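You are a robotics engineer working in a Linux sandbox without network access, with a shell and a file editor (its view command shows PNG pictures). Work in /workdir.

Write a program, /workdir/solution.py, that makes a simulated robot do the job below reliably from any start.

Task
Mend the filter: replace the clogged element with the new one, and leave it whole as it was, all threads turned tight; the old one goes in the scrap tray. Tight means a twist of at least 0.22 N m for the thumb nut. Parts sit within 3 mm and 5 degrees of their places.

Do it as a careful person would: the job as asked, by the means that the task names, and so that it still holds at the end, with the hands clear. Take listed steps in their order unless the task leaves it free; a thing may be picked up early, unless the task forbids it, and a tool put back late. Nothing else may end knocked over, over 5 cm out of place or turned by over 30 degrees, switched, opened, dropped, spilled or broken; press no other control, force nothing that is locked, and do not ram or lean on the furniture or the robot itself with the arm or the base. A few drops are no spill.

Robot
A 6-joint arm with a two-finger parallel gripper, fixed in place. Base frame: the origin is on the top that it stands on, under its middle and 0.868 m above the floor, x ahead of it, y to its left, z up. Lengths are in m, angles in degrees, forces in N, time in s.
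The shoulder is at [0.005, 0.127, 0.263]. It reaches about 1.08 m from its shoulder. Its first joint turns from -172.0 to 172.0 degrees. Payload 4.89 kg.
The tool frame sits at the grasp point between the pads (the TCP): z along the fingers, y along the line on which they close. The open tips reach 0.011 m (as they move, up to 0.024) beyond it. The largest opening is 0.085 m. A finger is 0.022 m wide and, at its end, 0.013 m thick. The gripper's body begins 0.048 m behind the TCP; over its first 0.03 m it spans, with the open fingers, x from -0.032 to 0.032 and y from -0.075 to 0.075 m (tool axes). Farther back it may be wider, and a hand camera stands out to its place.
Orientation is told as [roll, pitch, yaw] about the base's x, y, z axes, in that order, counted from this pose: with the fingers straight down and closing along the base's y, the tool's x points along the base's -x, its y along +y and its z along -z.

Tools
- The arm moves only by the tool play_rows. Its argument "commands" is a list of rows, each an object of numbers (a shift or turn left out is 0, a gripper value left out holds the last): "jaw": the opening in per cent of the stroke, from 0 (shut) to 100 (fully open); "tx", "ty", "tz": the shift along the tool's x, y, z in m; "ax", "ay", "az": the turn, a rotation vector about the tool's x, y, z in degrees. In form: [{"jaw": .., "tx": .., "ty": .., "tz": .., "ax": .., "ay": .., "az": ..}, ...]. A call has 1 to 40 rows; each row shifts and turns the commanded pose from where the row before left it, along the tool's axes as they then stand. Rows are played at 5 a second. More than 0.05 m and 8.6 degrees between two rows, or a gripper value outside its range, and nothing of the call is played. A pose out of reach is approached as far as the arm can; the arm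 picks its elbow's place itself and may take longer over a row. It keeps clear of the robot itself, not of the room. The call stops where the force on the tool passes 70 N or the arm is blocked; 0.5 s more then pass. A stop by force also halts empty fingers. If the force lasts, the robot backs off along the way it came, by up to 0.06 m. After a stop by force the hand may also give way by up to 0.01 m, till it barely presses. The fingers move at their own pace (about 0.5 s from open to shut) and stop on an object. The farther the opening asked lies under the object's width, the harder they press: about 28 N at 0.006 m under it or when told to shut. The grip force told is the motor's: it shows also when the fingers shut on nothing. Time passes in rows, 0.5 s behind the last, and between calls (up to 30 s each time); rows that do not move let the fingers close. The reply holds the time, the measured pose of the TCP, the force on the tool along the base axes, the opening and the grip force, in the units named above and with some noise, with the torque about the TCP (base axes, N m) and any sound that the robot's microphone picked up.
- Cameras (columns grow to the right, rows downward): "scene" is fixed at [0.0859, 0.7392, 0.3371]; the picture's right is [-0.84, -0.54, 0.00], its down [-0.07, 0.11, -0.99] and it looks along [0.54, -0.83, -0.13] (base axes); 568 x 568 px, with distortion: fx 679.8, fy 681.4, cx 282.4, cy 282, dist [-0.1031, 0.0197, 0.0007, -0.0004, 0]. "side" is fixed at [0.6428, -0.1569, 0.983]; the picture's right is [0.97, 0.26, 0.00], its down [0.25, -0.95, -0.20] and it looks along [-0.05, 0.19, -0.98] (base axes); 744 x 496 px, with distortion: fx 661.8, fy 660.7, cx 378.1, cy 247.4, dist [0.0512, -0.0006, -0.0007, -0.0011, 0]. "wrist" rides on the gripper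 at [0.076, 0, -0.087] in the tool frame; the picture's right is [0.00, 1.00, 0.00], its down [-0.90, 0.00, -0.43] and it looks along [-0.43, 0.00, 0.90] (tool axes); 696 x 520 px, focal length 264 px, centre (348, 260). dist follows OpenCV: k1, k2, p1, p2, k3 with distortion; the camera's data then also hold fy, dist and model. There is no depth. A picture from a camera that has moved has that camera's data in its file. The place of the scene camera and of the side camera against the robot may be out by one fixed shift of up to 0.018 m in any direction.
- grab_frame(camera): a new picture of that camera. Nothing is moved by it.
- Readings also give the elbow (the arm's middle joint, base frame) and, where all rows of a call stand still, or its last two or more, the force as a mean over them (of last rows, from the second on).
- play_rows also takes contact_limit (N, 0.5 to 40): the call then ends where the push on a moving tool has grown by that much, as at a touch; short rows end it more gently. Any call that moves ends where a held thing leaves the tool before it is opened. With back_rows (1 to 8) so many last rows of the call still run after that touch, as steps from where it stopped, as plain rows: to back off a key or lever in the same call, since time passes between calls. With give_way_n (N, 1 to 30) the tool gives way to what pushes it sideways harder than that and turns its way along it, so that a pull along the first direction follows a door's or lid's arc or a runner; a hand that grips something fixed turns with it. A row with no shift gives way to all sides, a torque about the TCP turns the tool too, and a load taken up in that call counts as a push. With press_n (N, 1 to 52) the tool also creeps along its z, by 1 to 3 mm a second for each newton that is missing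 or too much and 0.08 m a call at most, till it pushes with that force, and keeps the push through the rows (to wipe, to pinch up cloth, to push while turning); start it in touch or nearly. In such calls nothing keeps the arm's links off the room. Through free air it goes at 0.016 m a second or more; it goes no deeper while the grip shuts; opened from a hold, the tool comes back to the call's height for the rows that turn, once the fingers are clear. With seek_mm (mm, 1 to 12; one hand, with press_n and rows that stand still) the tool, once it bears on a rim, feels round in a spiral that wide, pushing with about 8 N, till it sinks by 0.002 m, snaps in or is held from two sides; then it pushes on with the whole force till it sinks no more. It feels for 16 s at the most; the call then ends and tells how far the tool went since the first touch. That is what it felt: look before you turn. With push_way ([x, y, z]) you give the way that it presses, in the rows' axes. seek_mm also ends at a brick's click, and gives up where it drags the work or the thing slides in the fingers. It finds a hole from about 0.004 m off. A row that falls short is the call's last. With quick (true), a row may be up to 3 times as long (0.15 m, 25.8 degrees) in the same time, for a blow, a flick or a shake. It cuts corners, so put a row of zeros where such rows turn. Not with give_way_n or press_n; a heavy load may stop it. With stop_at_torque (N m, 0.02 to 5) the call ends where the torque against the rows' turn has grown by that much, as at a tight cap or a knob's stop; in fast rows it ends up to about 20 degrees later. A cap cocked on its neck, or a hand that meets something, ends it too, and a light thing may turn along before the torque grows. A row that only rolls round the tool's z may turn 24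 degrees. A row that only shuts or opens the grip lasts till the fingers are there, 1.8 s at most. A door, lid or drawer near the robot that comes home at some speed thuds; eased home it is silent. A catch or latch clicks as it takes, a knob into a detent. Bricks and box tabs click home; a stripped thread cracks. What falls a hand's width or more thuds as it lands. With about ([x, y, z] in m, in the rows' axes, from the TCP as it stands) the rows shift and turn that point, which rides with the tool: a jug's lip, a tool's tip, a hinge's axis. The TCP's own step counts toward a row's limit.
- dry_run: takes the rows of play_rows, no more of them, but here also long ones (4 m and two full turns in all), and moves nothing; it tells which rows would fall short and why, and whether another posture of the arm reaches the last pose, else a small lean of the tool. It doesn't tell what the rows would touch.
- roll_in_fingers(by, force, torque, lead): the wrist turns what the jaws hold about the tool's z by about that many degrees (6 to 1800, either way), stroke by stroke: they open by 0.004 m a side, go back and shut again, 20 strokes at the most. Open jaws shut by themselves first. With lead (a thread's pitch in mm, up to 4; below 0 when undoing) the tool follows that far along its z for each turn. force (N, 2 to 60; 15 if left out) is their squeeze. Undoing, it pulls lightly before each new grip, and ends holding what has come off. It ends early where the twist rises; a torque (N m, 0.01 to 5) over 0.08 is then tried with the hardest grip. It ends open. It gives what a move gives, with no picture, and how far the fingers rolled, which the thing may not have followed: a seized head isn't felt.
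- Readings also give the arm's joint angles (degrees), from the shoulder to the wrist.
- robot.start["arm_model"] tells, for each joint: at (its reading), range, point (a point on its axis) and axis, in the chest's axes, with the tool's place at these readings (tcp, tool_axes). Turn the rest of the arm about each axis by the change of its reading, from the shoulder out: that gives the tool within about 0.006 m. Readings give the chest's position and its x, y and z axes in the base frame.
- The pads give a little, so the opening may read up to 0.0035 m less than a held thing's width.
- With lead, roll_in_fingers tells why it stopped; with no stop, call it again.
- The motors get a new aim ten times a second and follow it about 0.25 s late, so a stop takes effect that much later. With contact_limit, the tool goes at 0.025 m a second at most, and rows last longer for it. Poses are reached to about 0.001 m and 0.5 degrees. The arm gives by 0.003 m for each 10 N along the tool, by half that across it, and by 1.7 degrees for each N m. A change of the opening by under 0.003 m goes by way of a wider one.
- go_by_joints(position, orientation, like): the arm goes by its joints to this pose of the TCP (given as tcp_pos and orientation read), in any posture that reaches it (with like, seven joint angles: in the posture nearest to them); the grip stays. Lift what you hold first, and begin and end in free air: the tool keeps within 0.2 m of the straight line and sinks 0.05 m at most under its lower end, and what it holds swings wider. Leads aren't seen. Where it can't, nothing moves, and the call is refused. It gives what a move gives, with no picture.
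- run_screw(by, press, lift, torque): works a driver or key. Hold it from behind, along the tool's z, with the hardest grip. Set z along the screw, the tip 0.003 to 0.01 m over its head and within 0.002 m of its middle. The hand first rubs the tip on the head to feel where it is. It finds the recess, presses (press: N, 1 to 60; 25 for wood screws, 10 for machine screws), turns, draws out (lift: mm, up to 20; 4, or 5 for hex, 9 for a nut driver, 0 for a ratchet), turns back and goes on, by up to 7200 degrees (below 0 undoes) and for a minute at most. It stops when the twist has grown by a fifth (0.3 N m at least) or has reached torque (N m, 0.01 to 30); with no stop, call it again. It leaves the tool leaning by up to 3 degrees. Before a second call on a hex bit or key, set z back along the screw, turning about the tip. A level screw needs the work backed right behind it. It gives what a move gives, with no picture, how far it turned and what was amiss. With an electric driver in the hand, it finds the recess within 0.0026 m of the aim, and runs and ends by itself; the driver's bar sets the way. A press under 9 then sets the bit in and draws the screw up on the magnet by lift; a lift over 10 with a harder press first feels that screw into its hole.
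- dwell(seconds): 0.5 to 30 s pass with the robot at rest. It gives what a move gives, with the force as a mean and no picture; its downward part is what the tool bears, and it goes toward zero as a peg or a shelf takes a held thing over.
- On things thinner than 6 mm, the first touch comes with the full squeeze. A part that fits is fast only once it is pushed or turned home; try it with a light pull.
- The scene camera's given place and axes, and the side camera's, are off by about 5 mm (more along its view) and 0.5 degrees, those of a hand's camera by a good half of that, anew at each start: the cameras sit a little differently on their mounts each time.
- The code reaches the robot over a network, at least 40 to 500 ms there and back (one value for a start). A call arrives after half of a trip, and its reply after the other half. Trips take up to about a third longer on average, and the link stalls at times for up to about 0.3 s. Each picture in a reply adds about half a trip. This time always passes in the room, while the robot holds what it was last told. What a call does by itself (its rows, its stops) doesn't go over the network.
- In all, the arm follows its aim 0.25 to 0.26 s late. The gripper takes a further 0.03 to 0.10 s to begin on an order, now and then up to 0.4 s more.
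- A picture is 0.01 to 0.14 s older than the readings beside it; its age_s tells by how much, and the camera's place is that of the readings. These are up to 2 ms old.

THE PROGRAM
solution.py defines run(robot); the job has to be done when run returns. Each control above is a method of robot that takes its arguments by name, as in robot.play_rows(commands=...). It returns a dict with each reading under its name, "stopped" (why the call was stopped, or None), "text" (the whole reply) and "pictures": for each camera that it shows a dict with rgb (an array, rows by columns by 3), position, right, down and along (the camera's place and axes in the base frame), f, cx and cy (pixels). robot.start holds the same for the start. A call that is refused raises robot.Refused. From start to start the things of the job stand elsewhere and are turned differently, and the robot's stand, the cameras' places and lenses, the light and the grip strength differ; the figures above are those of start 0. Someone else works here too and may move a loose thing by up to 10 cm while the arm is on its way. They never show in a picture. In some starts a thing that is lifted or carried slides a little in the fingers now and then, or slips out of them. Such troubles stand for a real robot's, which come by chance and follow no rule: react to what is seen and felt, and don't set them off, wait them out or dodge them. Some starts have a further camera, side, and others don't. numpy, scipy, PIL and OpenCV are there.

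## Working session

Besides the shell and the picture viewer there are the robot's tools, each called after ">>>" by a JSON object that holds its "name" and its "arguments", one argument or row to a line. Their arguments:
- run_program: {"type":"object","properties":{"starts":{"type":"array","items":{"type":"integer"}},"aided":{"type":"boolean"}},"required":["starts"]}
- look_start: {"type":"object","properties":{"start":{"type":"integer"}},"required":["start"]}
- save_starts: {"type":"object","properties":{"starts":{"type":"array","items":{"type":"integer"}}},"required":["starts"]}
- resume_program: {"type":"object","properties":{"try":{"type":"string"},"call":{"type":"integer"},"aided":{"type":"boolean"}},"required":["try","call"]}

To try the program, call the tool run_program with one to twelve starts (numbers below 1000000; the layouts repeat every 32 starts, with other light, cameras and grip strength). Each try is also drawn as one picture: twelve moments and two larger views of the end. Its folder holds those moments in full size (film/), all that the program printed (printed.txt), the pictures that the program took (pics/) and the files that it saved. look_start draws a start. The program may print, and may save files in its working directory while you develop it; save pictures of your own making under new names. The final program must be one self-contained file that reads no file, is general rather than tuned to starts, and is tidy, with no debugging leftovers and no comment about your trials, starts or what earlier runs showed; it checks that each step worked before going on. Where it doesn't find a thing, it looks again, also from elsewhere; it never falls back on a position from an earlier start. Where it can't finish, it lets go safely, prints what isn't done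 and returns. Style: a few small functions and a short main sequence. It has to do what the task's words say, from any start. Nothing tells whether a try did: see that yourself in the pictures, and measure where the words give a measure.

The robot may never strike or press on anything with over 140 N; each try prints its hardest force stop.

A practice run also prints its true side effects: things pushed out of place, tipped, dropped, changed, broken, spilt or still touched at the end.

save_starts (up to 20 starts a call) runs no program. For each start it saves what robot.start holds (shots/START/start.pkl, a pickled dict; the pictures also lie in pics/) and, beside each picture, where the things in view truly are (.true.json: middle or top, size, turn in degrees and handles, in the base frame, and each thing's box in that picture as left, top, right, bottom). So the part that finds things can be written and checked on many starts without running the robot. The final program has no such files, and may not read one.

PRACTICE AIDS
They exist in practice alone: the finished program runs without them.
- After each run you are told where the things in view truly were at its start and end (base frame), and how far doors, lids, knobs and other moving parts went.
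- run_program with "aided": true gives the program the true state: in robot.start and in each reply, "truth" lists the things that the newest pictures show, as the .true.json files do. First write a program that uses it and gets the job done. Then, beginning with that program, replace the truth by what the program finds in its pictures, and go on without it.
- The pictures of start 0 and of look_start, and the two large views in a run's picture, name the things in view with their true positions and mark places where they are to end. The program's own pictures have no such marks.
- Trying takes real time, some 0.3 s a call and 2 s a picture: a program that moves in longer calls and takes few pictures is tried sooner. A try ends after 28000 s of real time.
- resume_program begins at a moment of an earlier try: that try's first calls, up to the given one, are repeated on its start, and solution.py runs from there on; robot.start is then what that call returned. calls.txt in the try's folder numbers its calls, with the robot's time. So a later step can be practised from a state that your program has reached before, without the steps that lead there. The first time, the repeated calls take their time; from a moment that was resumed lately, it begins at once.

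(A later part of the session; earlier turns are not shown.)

View /workdir/pics/all_scene0.png

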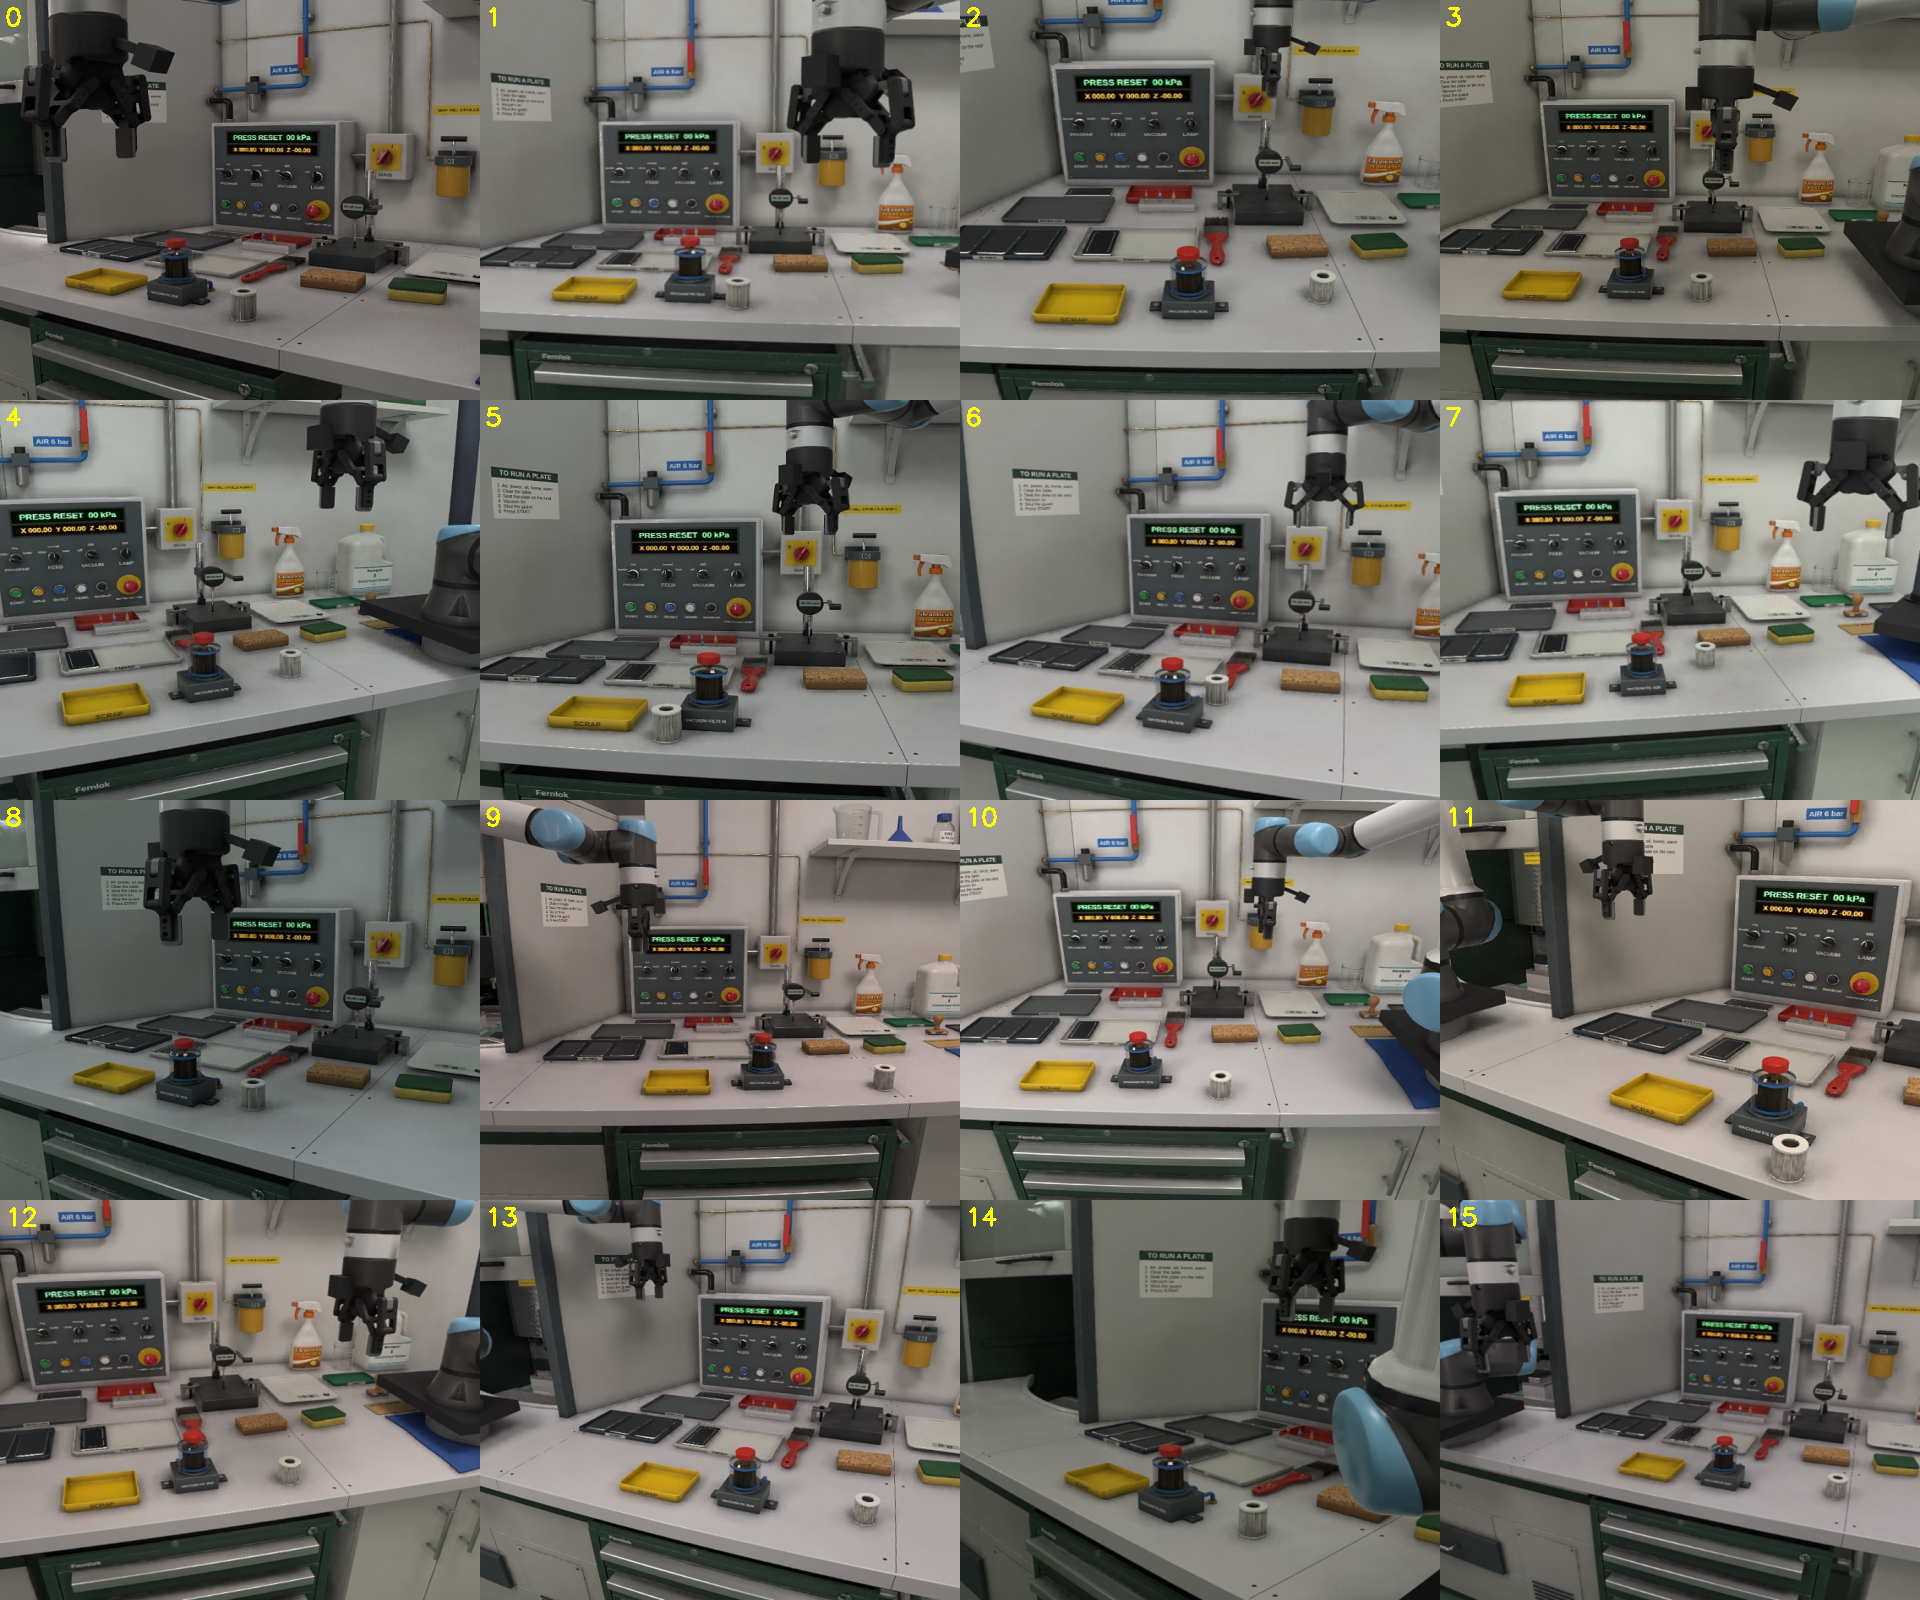

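View /workdir/pics/all_side0.png

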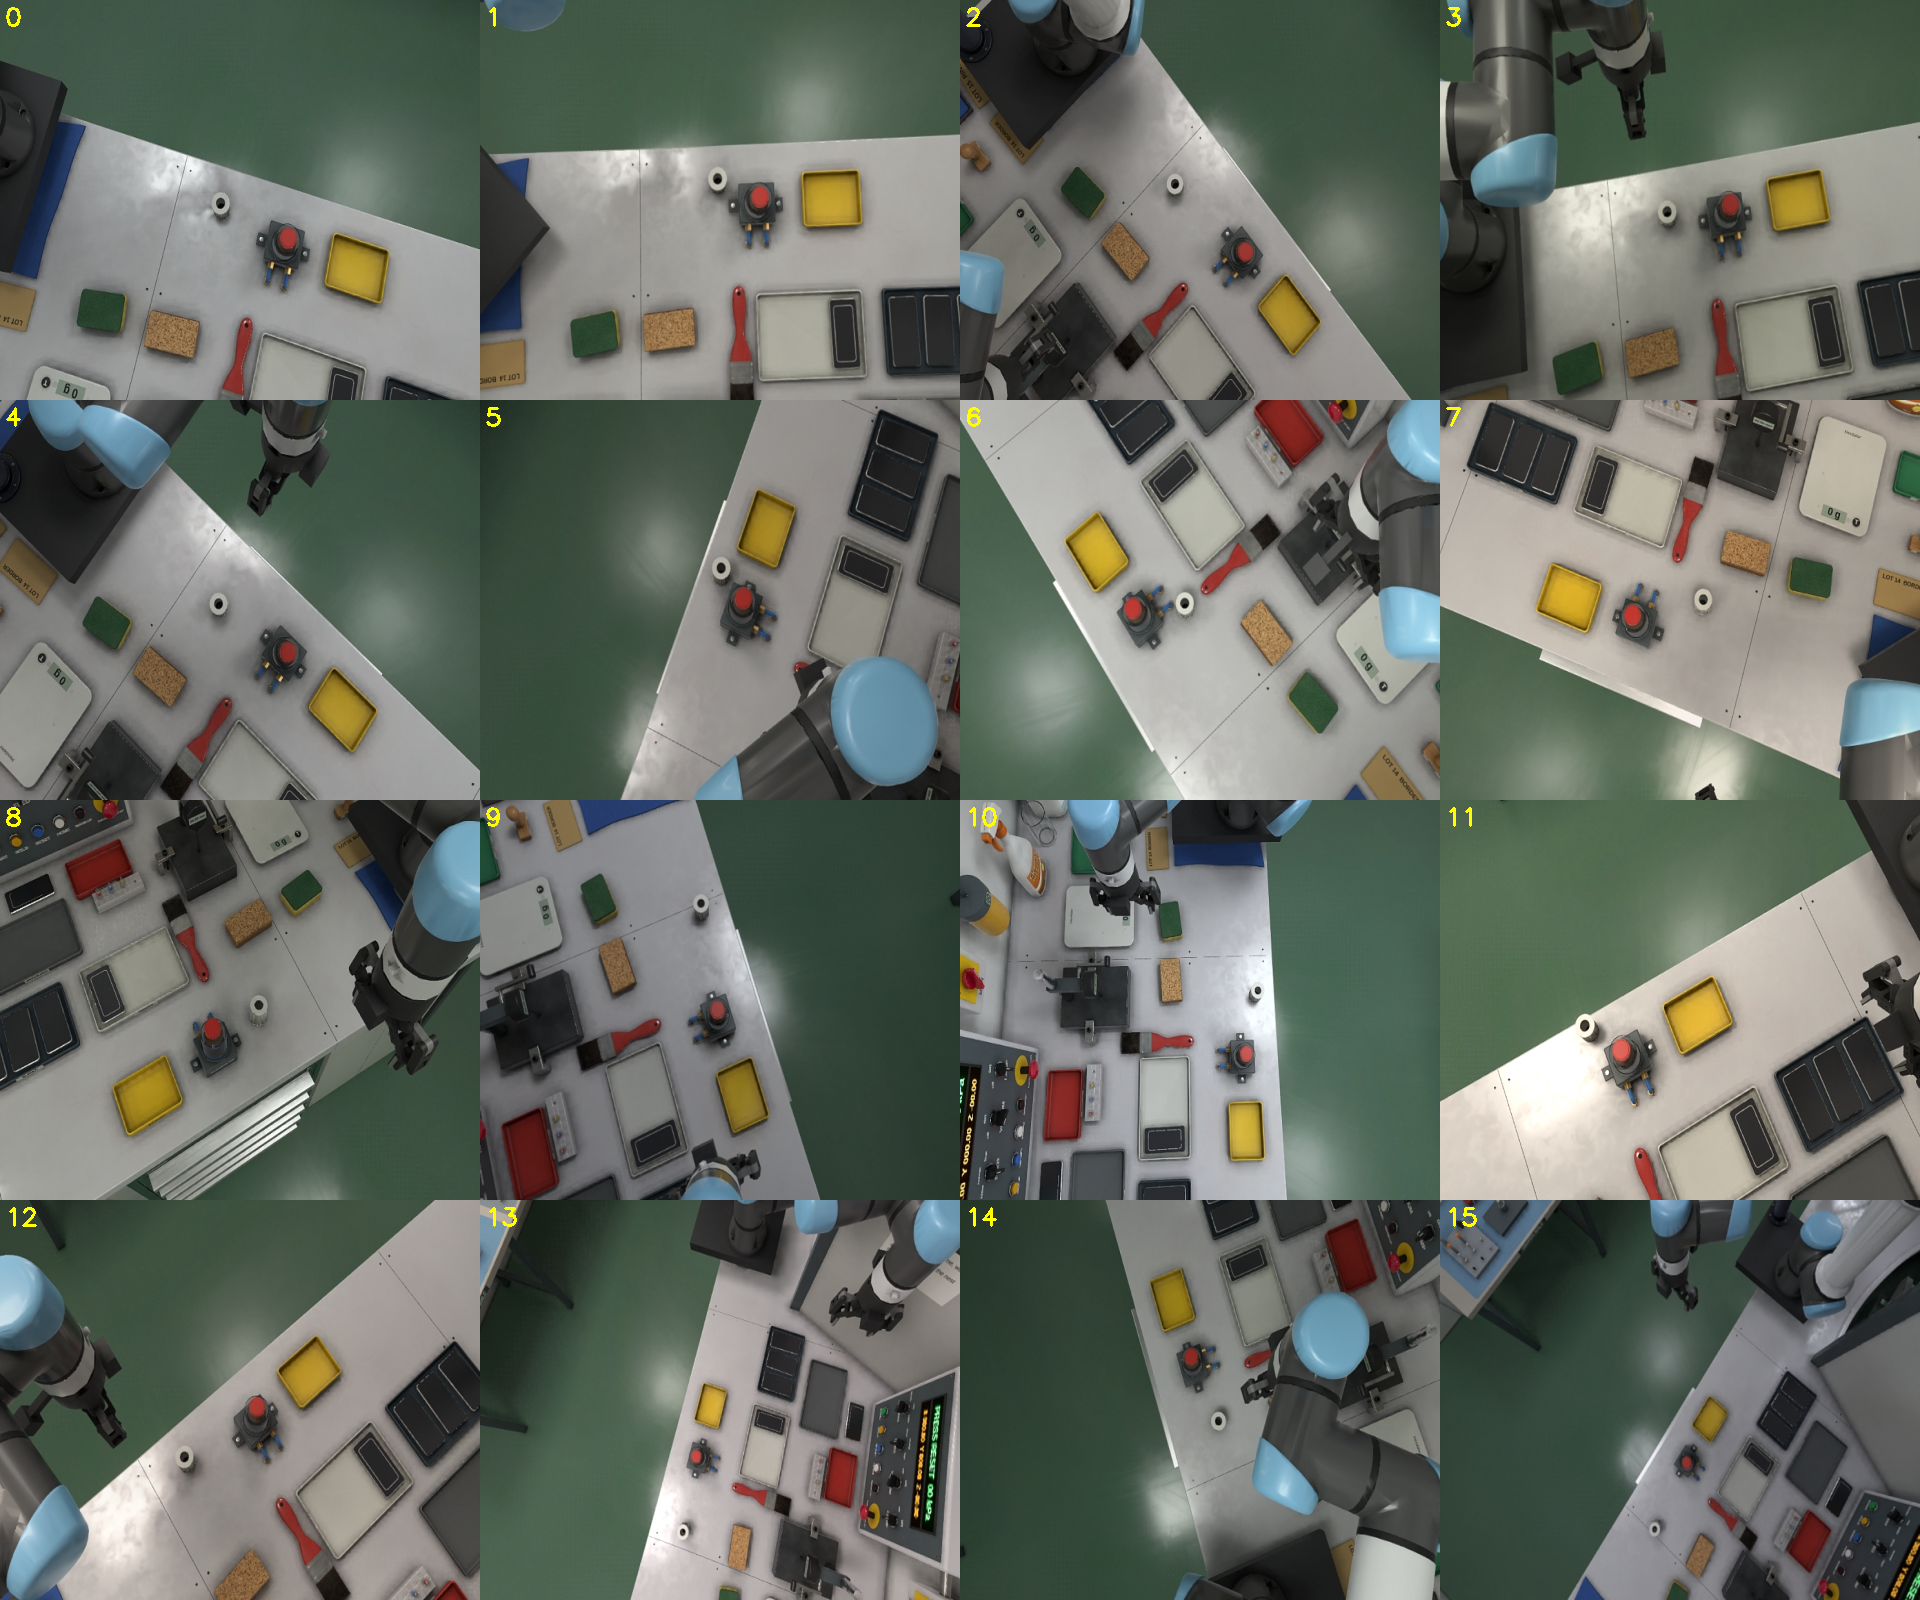

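View /workdir/pics/all_wrist0.png

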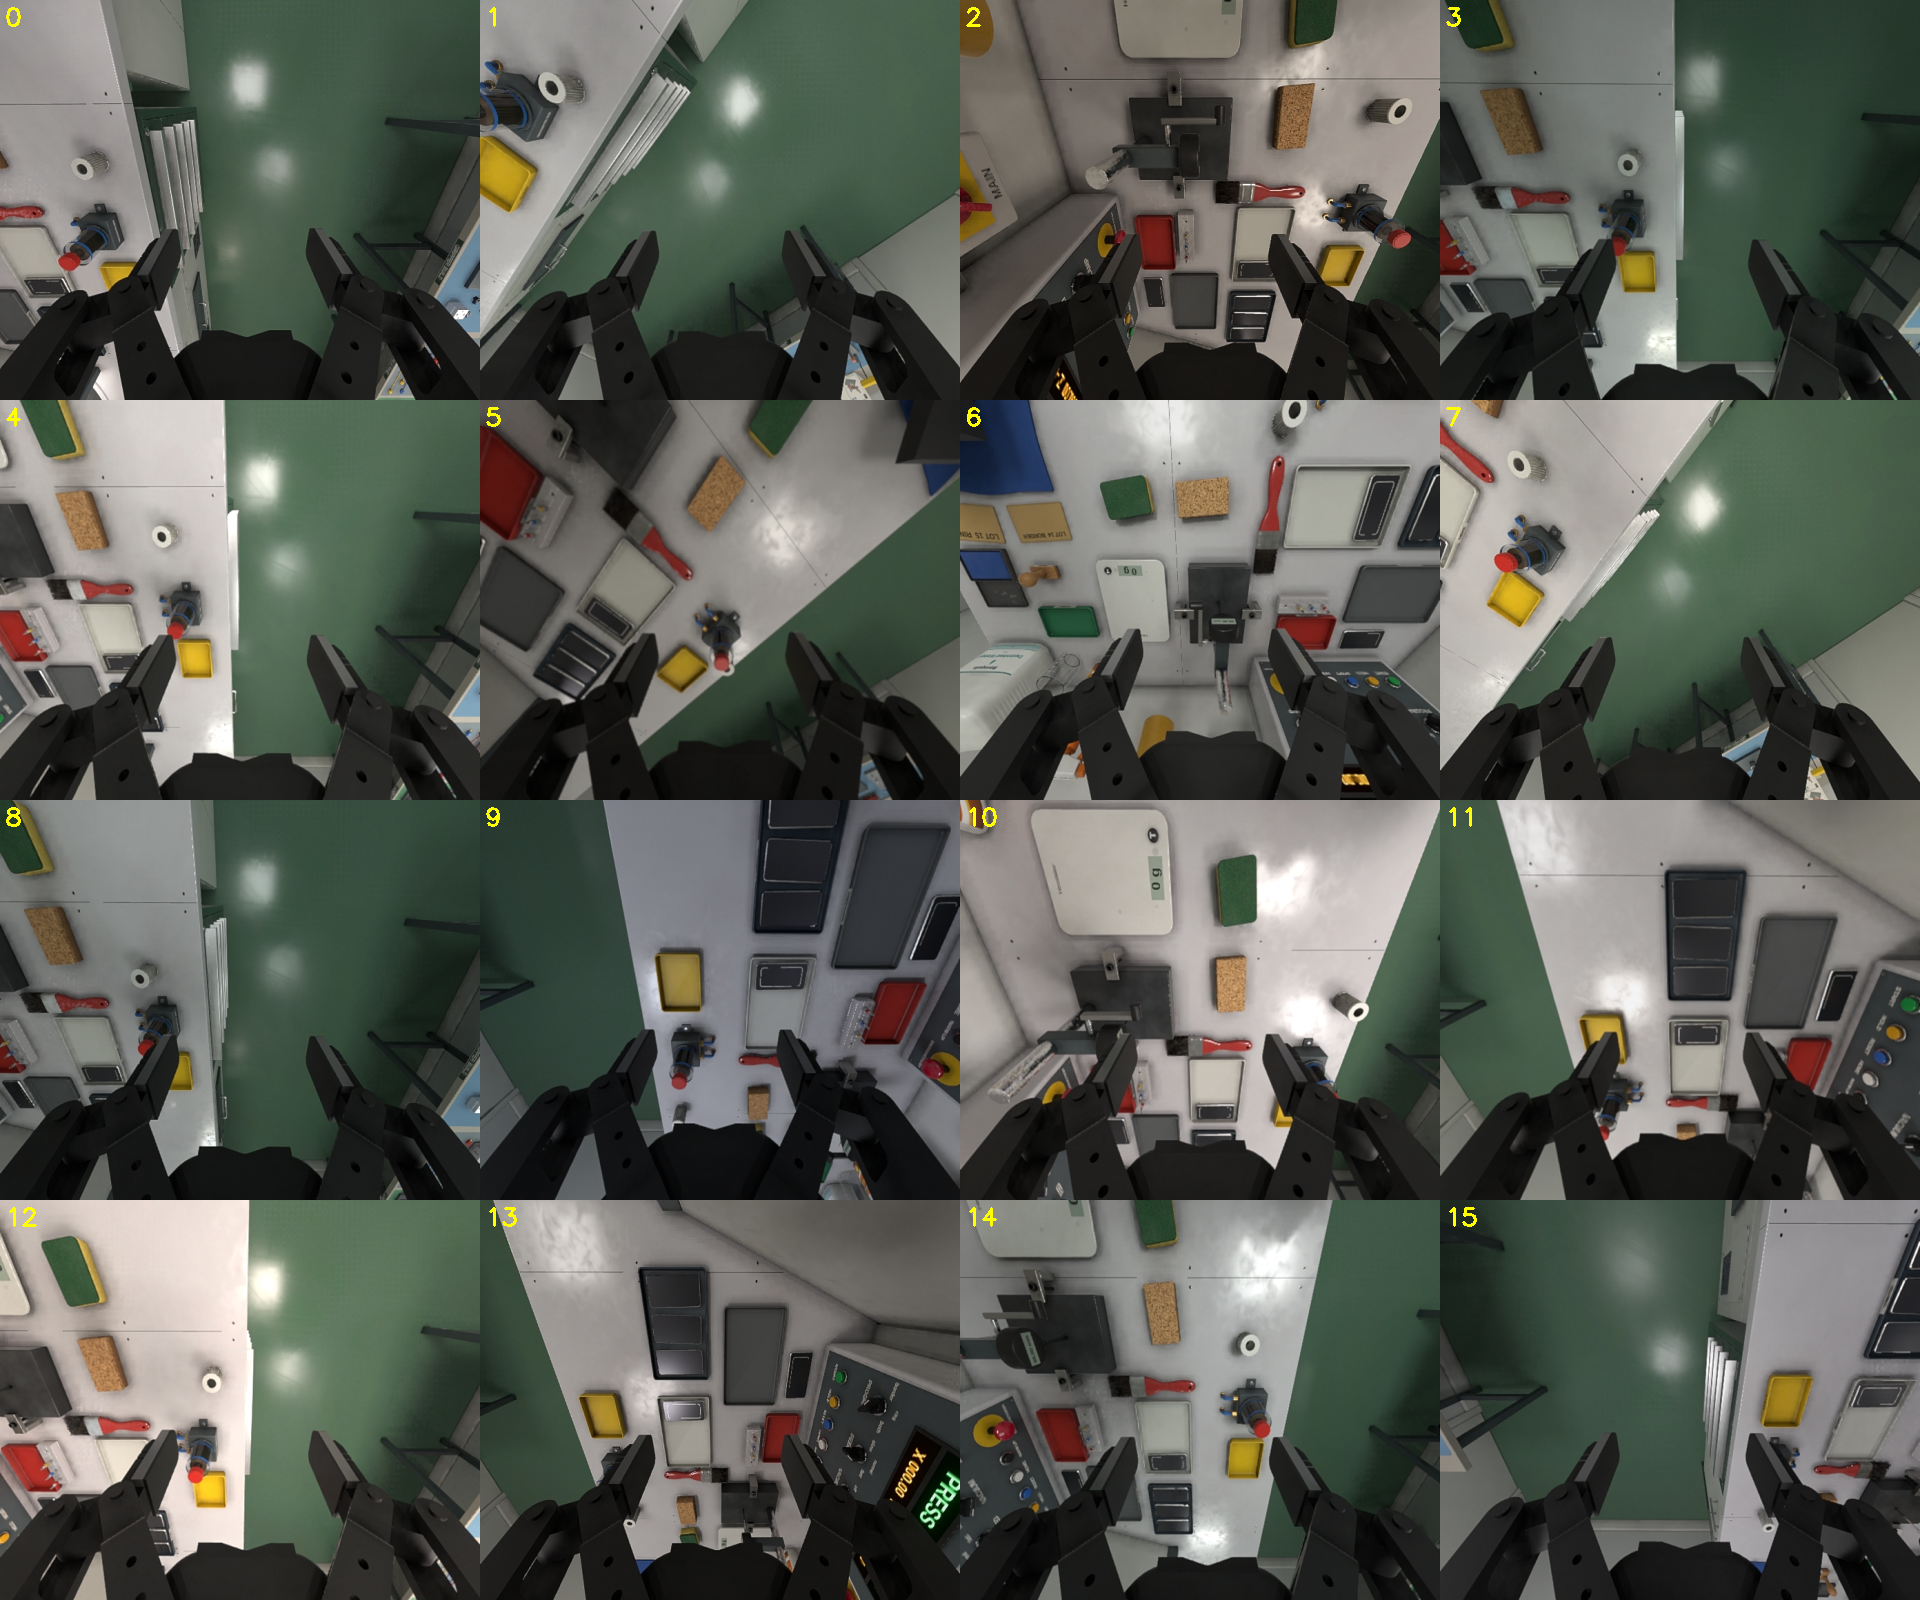

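```bash
cd /workdir; cat > tab.py <<'E'
import pickle, json, numpy as np, os
for i in range(32):
    s=pickle.load(open(f'shots/{i}/start.pkl','rb'))
    T={}
    for c in s['pictures']:
        for t in json.load(open(f'shots/{i}/pics/000_{c}.true.json'))['things']: T[t['name']]=t
    b=T['filter bowl']; e=T['element']; tr=T['scrap tray']
    y=np.radians(b['yaw']); R=np.array([[np.cos(y),np.sin(y)],[-np.sin(y),np.cos(y)]])
    tp=tr.get('top',tr.get('centre'))
    de=R@(np.array(e['centre'][:2])-b['centre'][:2]); dt=R@(np.array(tp[:2])-b['centre'][:2])
    print(i,len(s['pictures']),'tcp',np.round(s['tcp_pos'],2),'bowl',b['centre'],b['yaw'],'el',de.round(3),'tray',dt.round(3),tp[2],tr['yaw'],tr['size'], 'r',np.hypot(*b['centre'][:2]).round(2),np.hypot(*tp[:2]).round(2),np.hypot(*e['centre'][:2]).round(2),'base',(R@-np.array(b['centre'][:2])).round(2), round(s['pictures']['wrist']['f']), s['joint angles'][1:5])
    if i in(2,9):
        for t in T.values(): print('    ',t)
E
python3 tab.py; python3 -c "
import pickle
s=pickle.load(open('/workdir/shots/0/start.pkl','rb')); print(s.keys())"
```

```text
0 3 tcp [0.51 0.34 0.32] bowl [0.7, -0.015, 0.073] 180.0 el [ 0.157 -0.032] tray [-0.17  -0.005] 0.004 180.0 [0.12, 0.09] r 0.7 0.87 0.54 base [ 0.7  -0.01] 264 [10.2, 0.0, 96.9, 107.0]
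1 3 tcp [ 0.55 -0.13  0.31] bowl [0.484, -0.506, 0.073] 135.0 el [ 0.086 -0.045] tray [-0.17  -0.006] 0.004 135.0 [0.12, 0.09] r 0.7 0.87 0.62 base [ 0.7  -0.02] 264 [3.1, 0.0, 106.8, 109.9]
2 3 tcp [ 0.5  -0.37  0.34] bowl [0.65, 0.035, 0.073] -180.0 el [0.213 0.032] tray [-0.17  -0.005] 0.004 -180.0 [0.12, 0.09] r 0.65 0.82 0.44 base [0.65 0.03] 264 [10.7, 0.0, 93.7, 104.4]
     {'name': 'element', 'centre': [0.437, 0.003, 0.027], 'size': [0.042, 0.04, 0.054], 'yaw': -120.0, 'tilt': 0, 'foot_top_z': [0.0, 0.054], 'box': [320, 215, 348, 244]}
     {'name': 'filter bowl', 'centre': [0.65, 0.035, 0.073], 'size': [0.056, 0.054, 0.066], 'yaw': -180.0, 'tilt': 0, 'foot_top_z': [0.04, 0.106], 'box': [420, 294, 459, 331]}
     {'name': 'thumb nut', 'centre': [0.65, 0.035, 0.116], 'size': [0.035, 0.033, 0.021], 'yaw': -180.0, 'tilt': 0, 'foot_top_z': [0.106, 0.127], 'box': [430, 300, 454, 324]}
     {'name': 'clogged element', 'centre': [0.65, 0.035, 0.067], 'size': [0.042, 0.04, 0.054], 'yaw': -180.0, 'tilt': 0, 'foot_top_z': [0.04, 0.094], 'box': [425, 300, 453, 326]}
     {'name': 'scrap tray', 'top': [0.82, 0.04, 0.004], 'size': [0.12, 0.09], 'yaw': -180.0}
     {'name': 'gauge lift lever', 'centre': [0.442, -0.371, 0.148], 'handles': [[0.438, -0.345, 0.148]], 'moves': 'turns', 'axis': [1.0, 0.0, 0.0], 'pivot': [0.446, -0.42, 0.148], 'now': -0.0, 'shut_open': [0.0, 50.0], 'box': [99, 373, 155, 428]}
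     {'name': 'gauge plunger', 'centre': [0.49, -0.39, 0.069], 'moves': 'slides', 'axis': [0.0, 0.0, 1.0], 'now': -0.0, 'shut_open': [0.0, 0.026], 'box': [160, 420, 170, 426]}
     {'name': 'emergency stop', 'centre': [0.667, -0.551, 0.1], 'handles': [[0.667, -0.546, 0.1]], 'moves': 'slides', 'axis': [0.0, -1.0, 0.0], 'now': 0.0, 'shut_open': [0.0, 0.008]}
     {'name': 'engraving bit', 'centre': [0.768, -0.41, 0.032], 'size': [0.008, 0.008, 0.052], 'yaw': -180.0, 'tilt': 0, 'foot_top_z': [0.006, 0.058]}
     {'name': 'chip brush', 'centre': [0.605, -0.225, 0.008], 'size': [0.22, 0.051, 0.017], 'yaw': -90.0, 'tilt': 0, 'foot_top_z': [0.0, 0.017], 'handles': [[0.605, -0.161, 0.008]], 'box': [237, 350, 354, 461]}
     {'name': 'sanding block', 'centre': [0.45, -0.18, 0.015], 'size': [0.11, 0.062, 0.03], 'yaw': -176.0, 'tilt': 0, 'foot_top_z': [0.0, 0.03], 'box': [218, 275, 294, 348]}
     {'name': 'bit block', 'centre': [0.72, -0.41, 0.012], 'size': [0.13, 0.04, 0.024], 'yaw': -180.0, 'tilt': 0, 'foot_top_z': [0.0, 0.024]}
     {'name': 'bench scale', 'centre': [0.27, -0.41, 0.009], 'size': [0.17, 0.22, 0.018], 'yaw': -180.0, 'tilt': 0, 'foot_top_z': [0.0, 0.018], 'box': [11, 246, 157, 407]}
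     {'name': 'sponge', 'centre': [0.29, -0.18, 0.016], 'corners': [[0.25, -0.216, 0.003], [0.339, -0.203, 0.003], [0.33, -0.144, 0.017], [0.241, -0.157, 0.029]], 'top_z': 0.032, 'box': [157, 207, 227, 272]}
3 3 tcp [0.44 0.11 0.33] bowl [0.6, -0.015, 0.073] -180.0 el [ 0.132 -0.02 ] tray [-0.17  -0.005] 0.004 -180.0 [0.12, 0.09] r 0.6 0.77 0.47 base [ 0.6  -0.02] 264 [-14.4, 0.0, 118.9, 104.5]
4 3 tcp [0.44 0.13 0.38] bowl [0.6, -0.015, 0.073] -180.0 el [0.175 0.025] tray [-0.17  -0.005] 0.004 -180.0 [0.12, 0.09] r 0.6 0.77 0.43 base [ 0.6  -0.02] 264 [-14.9, 0.0, 112.0, 97.1]
5 3 tcp [ 0.28 -0.51  0.34] bowl [0.484, -0.506, 0.073] 135.0 el [-0.048 -0.069] tray [-0.17  -0.006] 0.004 135.0 [0.12, 0.09] r 0.7 0.87 0.75 base [ 0.7  -0.02] 264 [7.7, 0.0, 97.2, 104.8]
6 3 tcp [0.31 0.5  0.37] bowl [0.015, 0.7, 0.073] -90.0 el [0.046 0.097] tray [-0.17  -0.005] 0.004 -90.0 [0.12, 0.09] r 0.7 0.87 0.66 base [ 0.7  -0.02] 264 [7.8, 0.0, 93.3, 101.1]
7 3 tcp [ 0.54 -0.16  0.39] bowl [0.555, -0.506, 0.073] 135.0 el [0.133 0.088] tray [-0.17  -0.006] 0.004 135.0 [0.12, 0.09] r 0.75 0.92 0.62 base [0.75 0.03] 264 [0.0, 0.0, 98.6, 98.5]
8 3 tcp [0.51 0.3  0.36] bowl [0.7, 0.085, 0.073] -180.0 el [0.124 0.02 ] tray [-0.17  -0.005] 0.004 -180.0 [0.12, 0.09] r 0.71 0.87 0.58 base [0.7  0.08] 264 [5.4, 0.0, 96.8, 102.2]
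9 3 tcp [0.55 0.1  0.33] bowl [0.8, 0.015, 0.073] 0.0 el [ 0.243 -0.04 ] tray [-0.17  -0.005] 0.011 0.0 [0.13, 0.1, 0.022] r 0.8 0.63 1.04 base [-0.8  -0.02] 264 [1.6, 0.0, 106.0, 107.6]
     {'name': 'element', 'centre': [1.043, -0.025, 0.027], 'size': [0.042, 0.04, 0.054], 'yaw': 21.0, 'tilt': 0, 'foot_top_z': [0.0, 0.054], 'box': [331, 117, 356, 150]}
     {'name': 'filter bowl', 'centre': [0.8, 0.015, 0.073], 'size': [0.056, 0.054, 0.066], 'yaw': 0.0, 'tilt': 0, 'foot_top_z': [0.04, 0.106], 'box': [350, 245, 386, 285]}
     {'name': 'thumb nut', 'centre': [0.8, 0.015, 0.116], 'size': [0.035, 0.033, 0.021], 'yaw': 0.0, 'tilt': 0, 'foot_top_z': [0.106, 0.127], 'box': [356, 249, 379, 272]}
     {'name': 'clogged element', 'centre': [0.8, 0.015, 0.067], 'size': [0.042, 0.04, 0.054], 'yaw': 0.0, 'tilt': 0, 'foot_top_z': [0.04, 0.094], 'box': [356, 255, 381, 280]}
     {'name': 'scrap tray', 'centre': [0.63, 0.01, 0.011], 'size': [0.13, 0.1, 0.022], 'yaw': 0.0, 'tilt': 0, 'foot_top_z': [0.0, 0.022], 'box': [366, 319, 448, 412]}
     {'name': 'engraved plate', 'centre': [0.615, 0.25, 0.008], 'size': [0.06, 0.12, 0.007], 'yaw': 1.0, 'tilt': 0, 'foot_top_z': [0.004, 0.011], 'box': [232, 395, 313, 457]}
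     {'name': 'black plate', 'centre': [0.335, 0.25, 0.008], 'size': [0.06, 0.12, 0.007], 'yaw': 1.0, 'tilt': 0, 'foot_top_z': [0.004, 0.011]}
     {'name': 'outfeed tray', 'centre': [0.69, 0.25, 0.007], 'size': [0.235, 0.15, 0.014], 'yaw': 0.0, 'tilt': 0, 'foot_top_z': [0.0, 0.014], 'box': [194, 300, 323, 468]}
     {'name': 'infeed tray', 'centre': [0.41, 0.25, 0.007], 'size': [0.235, 0.15, 0.014], 'yaw': 0.0, 'tilt': 0, 'foot_top_z': [0.0, 0.014], 'box': [245, 463, 329, 500]}
10 3 tcp [ 0.43 -0.3   0.3 ] bowl [0.7, -0.015, 0.073] -180.0 el [ 0.158 -0.053] tray [-0.17  -0.005] 0.004 -180.0 [0.12, 0.09] r 0.7 0.87 0.54 base [ 0.7  -0.02] 264 [-1.0, 0.0, 112.2, 111.2]
11 3 tcp [0.42 0.2  0.31] bowl [0.8, 0.015, 0.073] 0.0 el [ 0.057 -0.086] tray [-0.17  -0.005] 0.011 0.0 [0.13, 0.1, 0.022] r 0.8 0.63 0.86 base [-0.8  -0.02] 264 [-10.5, 0.0, 120.1, 109.6]
12 3 tcp [0.45 0.19 0.34] bowl [0.7, 0.085, 0.073] -180.0 el [ 0.175 -0.038] tray [-0.17  -0.005] 0.004 -180.0 [0.12, 0.09] r 0.71 0.87 0.54 base [0.7  0.08] 264 [-8.5, 0.0, 113.3, 104.9]
13 3 tcp [0.43 0.35 0.4 ] bowl [0.8, 0.015, 0.073] 0.0 el [0.211 0.01 ] tray [-0.17  -0.005] 0.004 0.0 [0.12, 0.09] r 0.8 0.63 1.01 base [-0.8  -0.02] 264 [1.1, 0.0, 95.9, 97.0]
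14 3 tcp [ 0.46 -0.15  0.37] bowl [0.6, -0.015, 0.073] -180.0 el [0.147 0.026] tray [-0.17  -0.005] 0.004 -180.0 [0.12, 0.09] r 0.6 0.77 0.45 base [ 0.6  -0.02] 264 [-11.9, 0.0, 111.7, 99.9]
15 3 tcp [ 0.5  -0.26  0.35] bowl [0.8, 0.015, 0.073] 0.0 el [0.237 0.024] tray [-0.17  -0.005] 0.004 0.0 [0.12, 0.09] r 0.8 0.63 1.04 base [-0.8  -0.02] 264 [1.2, 0.0, 102.5, 103.7]
16 3 tcp [ 0.53 -0.26  0.33] bowl [0.8, 0.015, 0.073] 0.0 el [ 0.21  -0.021] tray [-0.17  -0.005] 0.011 0.0 [0.13, 0.1, 0.022] r 0.8 0.63 1.01 base [-0.8  -0.02] 264 [6.5, 0.0, 100.2, 106.7]
17 3 tcp [ 0.53 -0.2   0.35] bowl [0.8, 0.015, 0.073] 0.0 el [0.116 0.104] tray [-0.17  -0.005] 0.011 0.0 [0.13, 0.1, 0.022] r 0.8 0.63 0.92 base [-0.8  -0.02] 264 [0.7, 0.0, 102.8, 103.6]
18 3 tcp [0.55 0.12 0.28] bowl [0.8, 0.015, 0.073] 0.0 el [-0.063 -0.09 ] tray [-0.17  -0.005] 0.011 0.0 [0.13, 0.1, 0.022] r 0.8 0.63 0.74 base [-0.8  -0.02] 264 [3.7, 0.0, 110.9, 114.6]
19 3 tcp [0.56 0.1  0.37] bowl [0.7, 0.085, 0.073] 180.0 el [0.187 0.055] tray [-0.17  -0.005] 0.004 180.0 [0.12, 0.09] r 0.71 0.87 0.51 base [0.7  0.09] 264 [0.8, 0.0, 100.0, 100.8]
20 3 tcp [ 0.18 -0.58  0.38] bowl [0.414, -0.435, 0.073] 135.0 el [0.024 0.107] tray [-0.17  -0.004] 0.004 135.0 [0.12, 0.09] r 0.6 0.77 0.59 base [ 0.6  -0.01] 264 [11.6, 0.0, 86.1, 97.8]
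21 3 tcp [0.55 0.11 0.28] bowl [0.8, 0.015, 0.073] 0.0 el [0.114 0.055] tray [-0.17  -0.005] 0.011 0.0 [0.13, 0.1, 0.022] r 0.8 0.63 0.92 base [-0.8  -0.02] 264 [3.7, 0.0, 110.9, 114.6]
22 3 tcp [0.42 0.37 0.39] bowl [0.8, 0.015, 0.073] 0.0 el [0.211 0.066] tray [-0.17  -0.005] 0.004 0.0 [0.12, 0.09] r 0.8 0.63 1.01 base [-0.8  -0.02] 264 [1.5, 0.0, 96.6, 98.1]
23 3 tcp [ 0.47 -0.12  0.36] bowl [0.7, 0.085, 0.073] -180.0 el [0.11  0.007] tray [-0.17  -0.005] 0.004 -180.0 [0.12, 0.09] r 0.71 0.87 0.6 base [0.7  0.08] 264 [-10.2, 0.0, 111.8, 101.7]
24 3 tcp [ 0.51 -0.09  0.32] bowl [0.6, -0.015, 0.073] -180.0 el [0.161 0.034] tray [-0.17  -0.005] 0.011 -180.0 [0.13, 0.1, 0.022] r 0.6 0.77 0.44 base [ 0.6  -0.02] 264 [-4.7, 0.0, 112.5, 107.9]
25 3 tcp [ 0.51 -0.33  0.32] bowl [0.6, 0.085, 0.073] -180.0 el [0.129 0.05 ] tray [-0.17  -0.005] 0.004 -180.0 [0.12, 0.09] r 0.61 0.78 0.47 base [0.6  0.08] 264 [8.7, 0.0, 99.8, 108.5]
26 3 tcp [ 0.45 -0.12  0.38] bowl [0.484, -0.506, 0.073] 135.0 el [0.106 0.071] tray [-0.17  -0.006] 0.004 135.0 [0.12, 0.09] r 0.7 0.87 0.6 base [ 0.7  -0.02] 264 [-14.5, 0.0, 112.3, 97.8]
27 3 tcp [ 0.21 -0.54  0.37] bowl [0.414, -0.435, 0.073] 135.0 el [0.144 0.011] tray [-0.17  -0.004] 0.004 135.0 [0.12, 0.09] r 0.6 0.77 0.46 base [ 0.6  -0.01] 264 [7.6, 0.0, 93.6, 101.2]
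28 3 tcp [-0.1   0.51  0.33] bowl [0.015, 0.7, 0.073] -90.0 el [0.133 0.035] tray [-0.17  -0.005] 0.004 -90.0 [0.12, 0.09] r 0.7 0.87 0.57 base [ 0.7  -0.02] 264 [5.9, 0.0, 101.2, 107.1]
29 3 tcp [0.55 0.13 0.28] bowl [0.8, 0.015, 0.073] 0.0 el [0.13  0.117] tray [-0.17  -0.005] 0.011 0.0 [0.13, 0.1, 0.022] r 0.8 0.63 0.94 base [-0.8  -0.02] 264 [3.7, 0.0, 110.9, 114.6]
30 3 tcp [-0.12  0.52  0.32] bowl [0.015, 0.7, 0.073] -90.0 el [0.264 0.034] tray [-0.17  -0.005] 0.004 -90.0 [0.12, 0.09] r 0.7 0.87 0.44 base [ 0.7  -0.02] 264 [8.0, 0.0, 99.8, 107.8]
31 3 tcp [0.31 0.3  0.35] bowl [0.015, 0.7, 0.073] -90.0 el [ 0.151 -0.015] tray [-0.17  -0.005] 0.004 -90.0 [0.12, 0.09] r 0.7 0.87 0.55 base [ 0.7  -0.02] 264 [-15.6, 0.0, 117.7, 102.1]
dict_keys(['stopped', 'text', 'time', 'tcp_pos', 'orientation', 'force', 'ft_torque', 'finger_gap', 'grip_force', 'joint angles', 'elbow', 'chest position', 'chest axes', 'pictures'])
```

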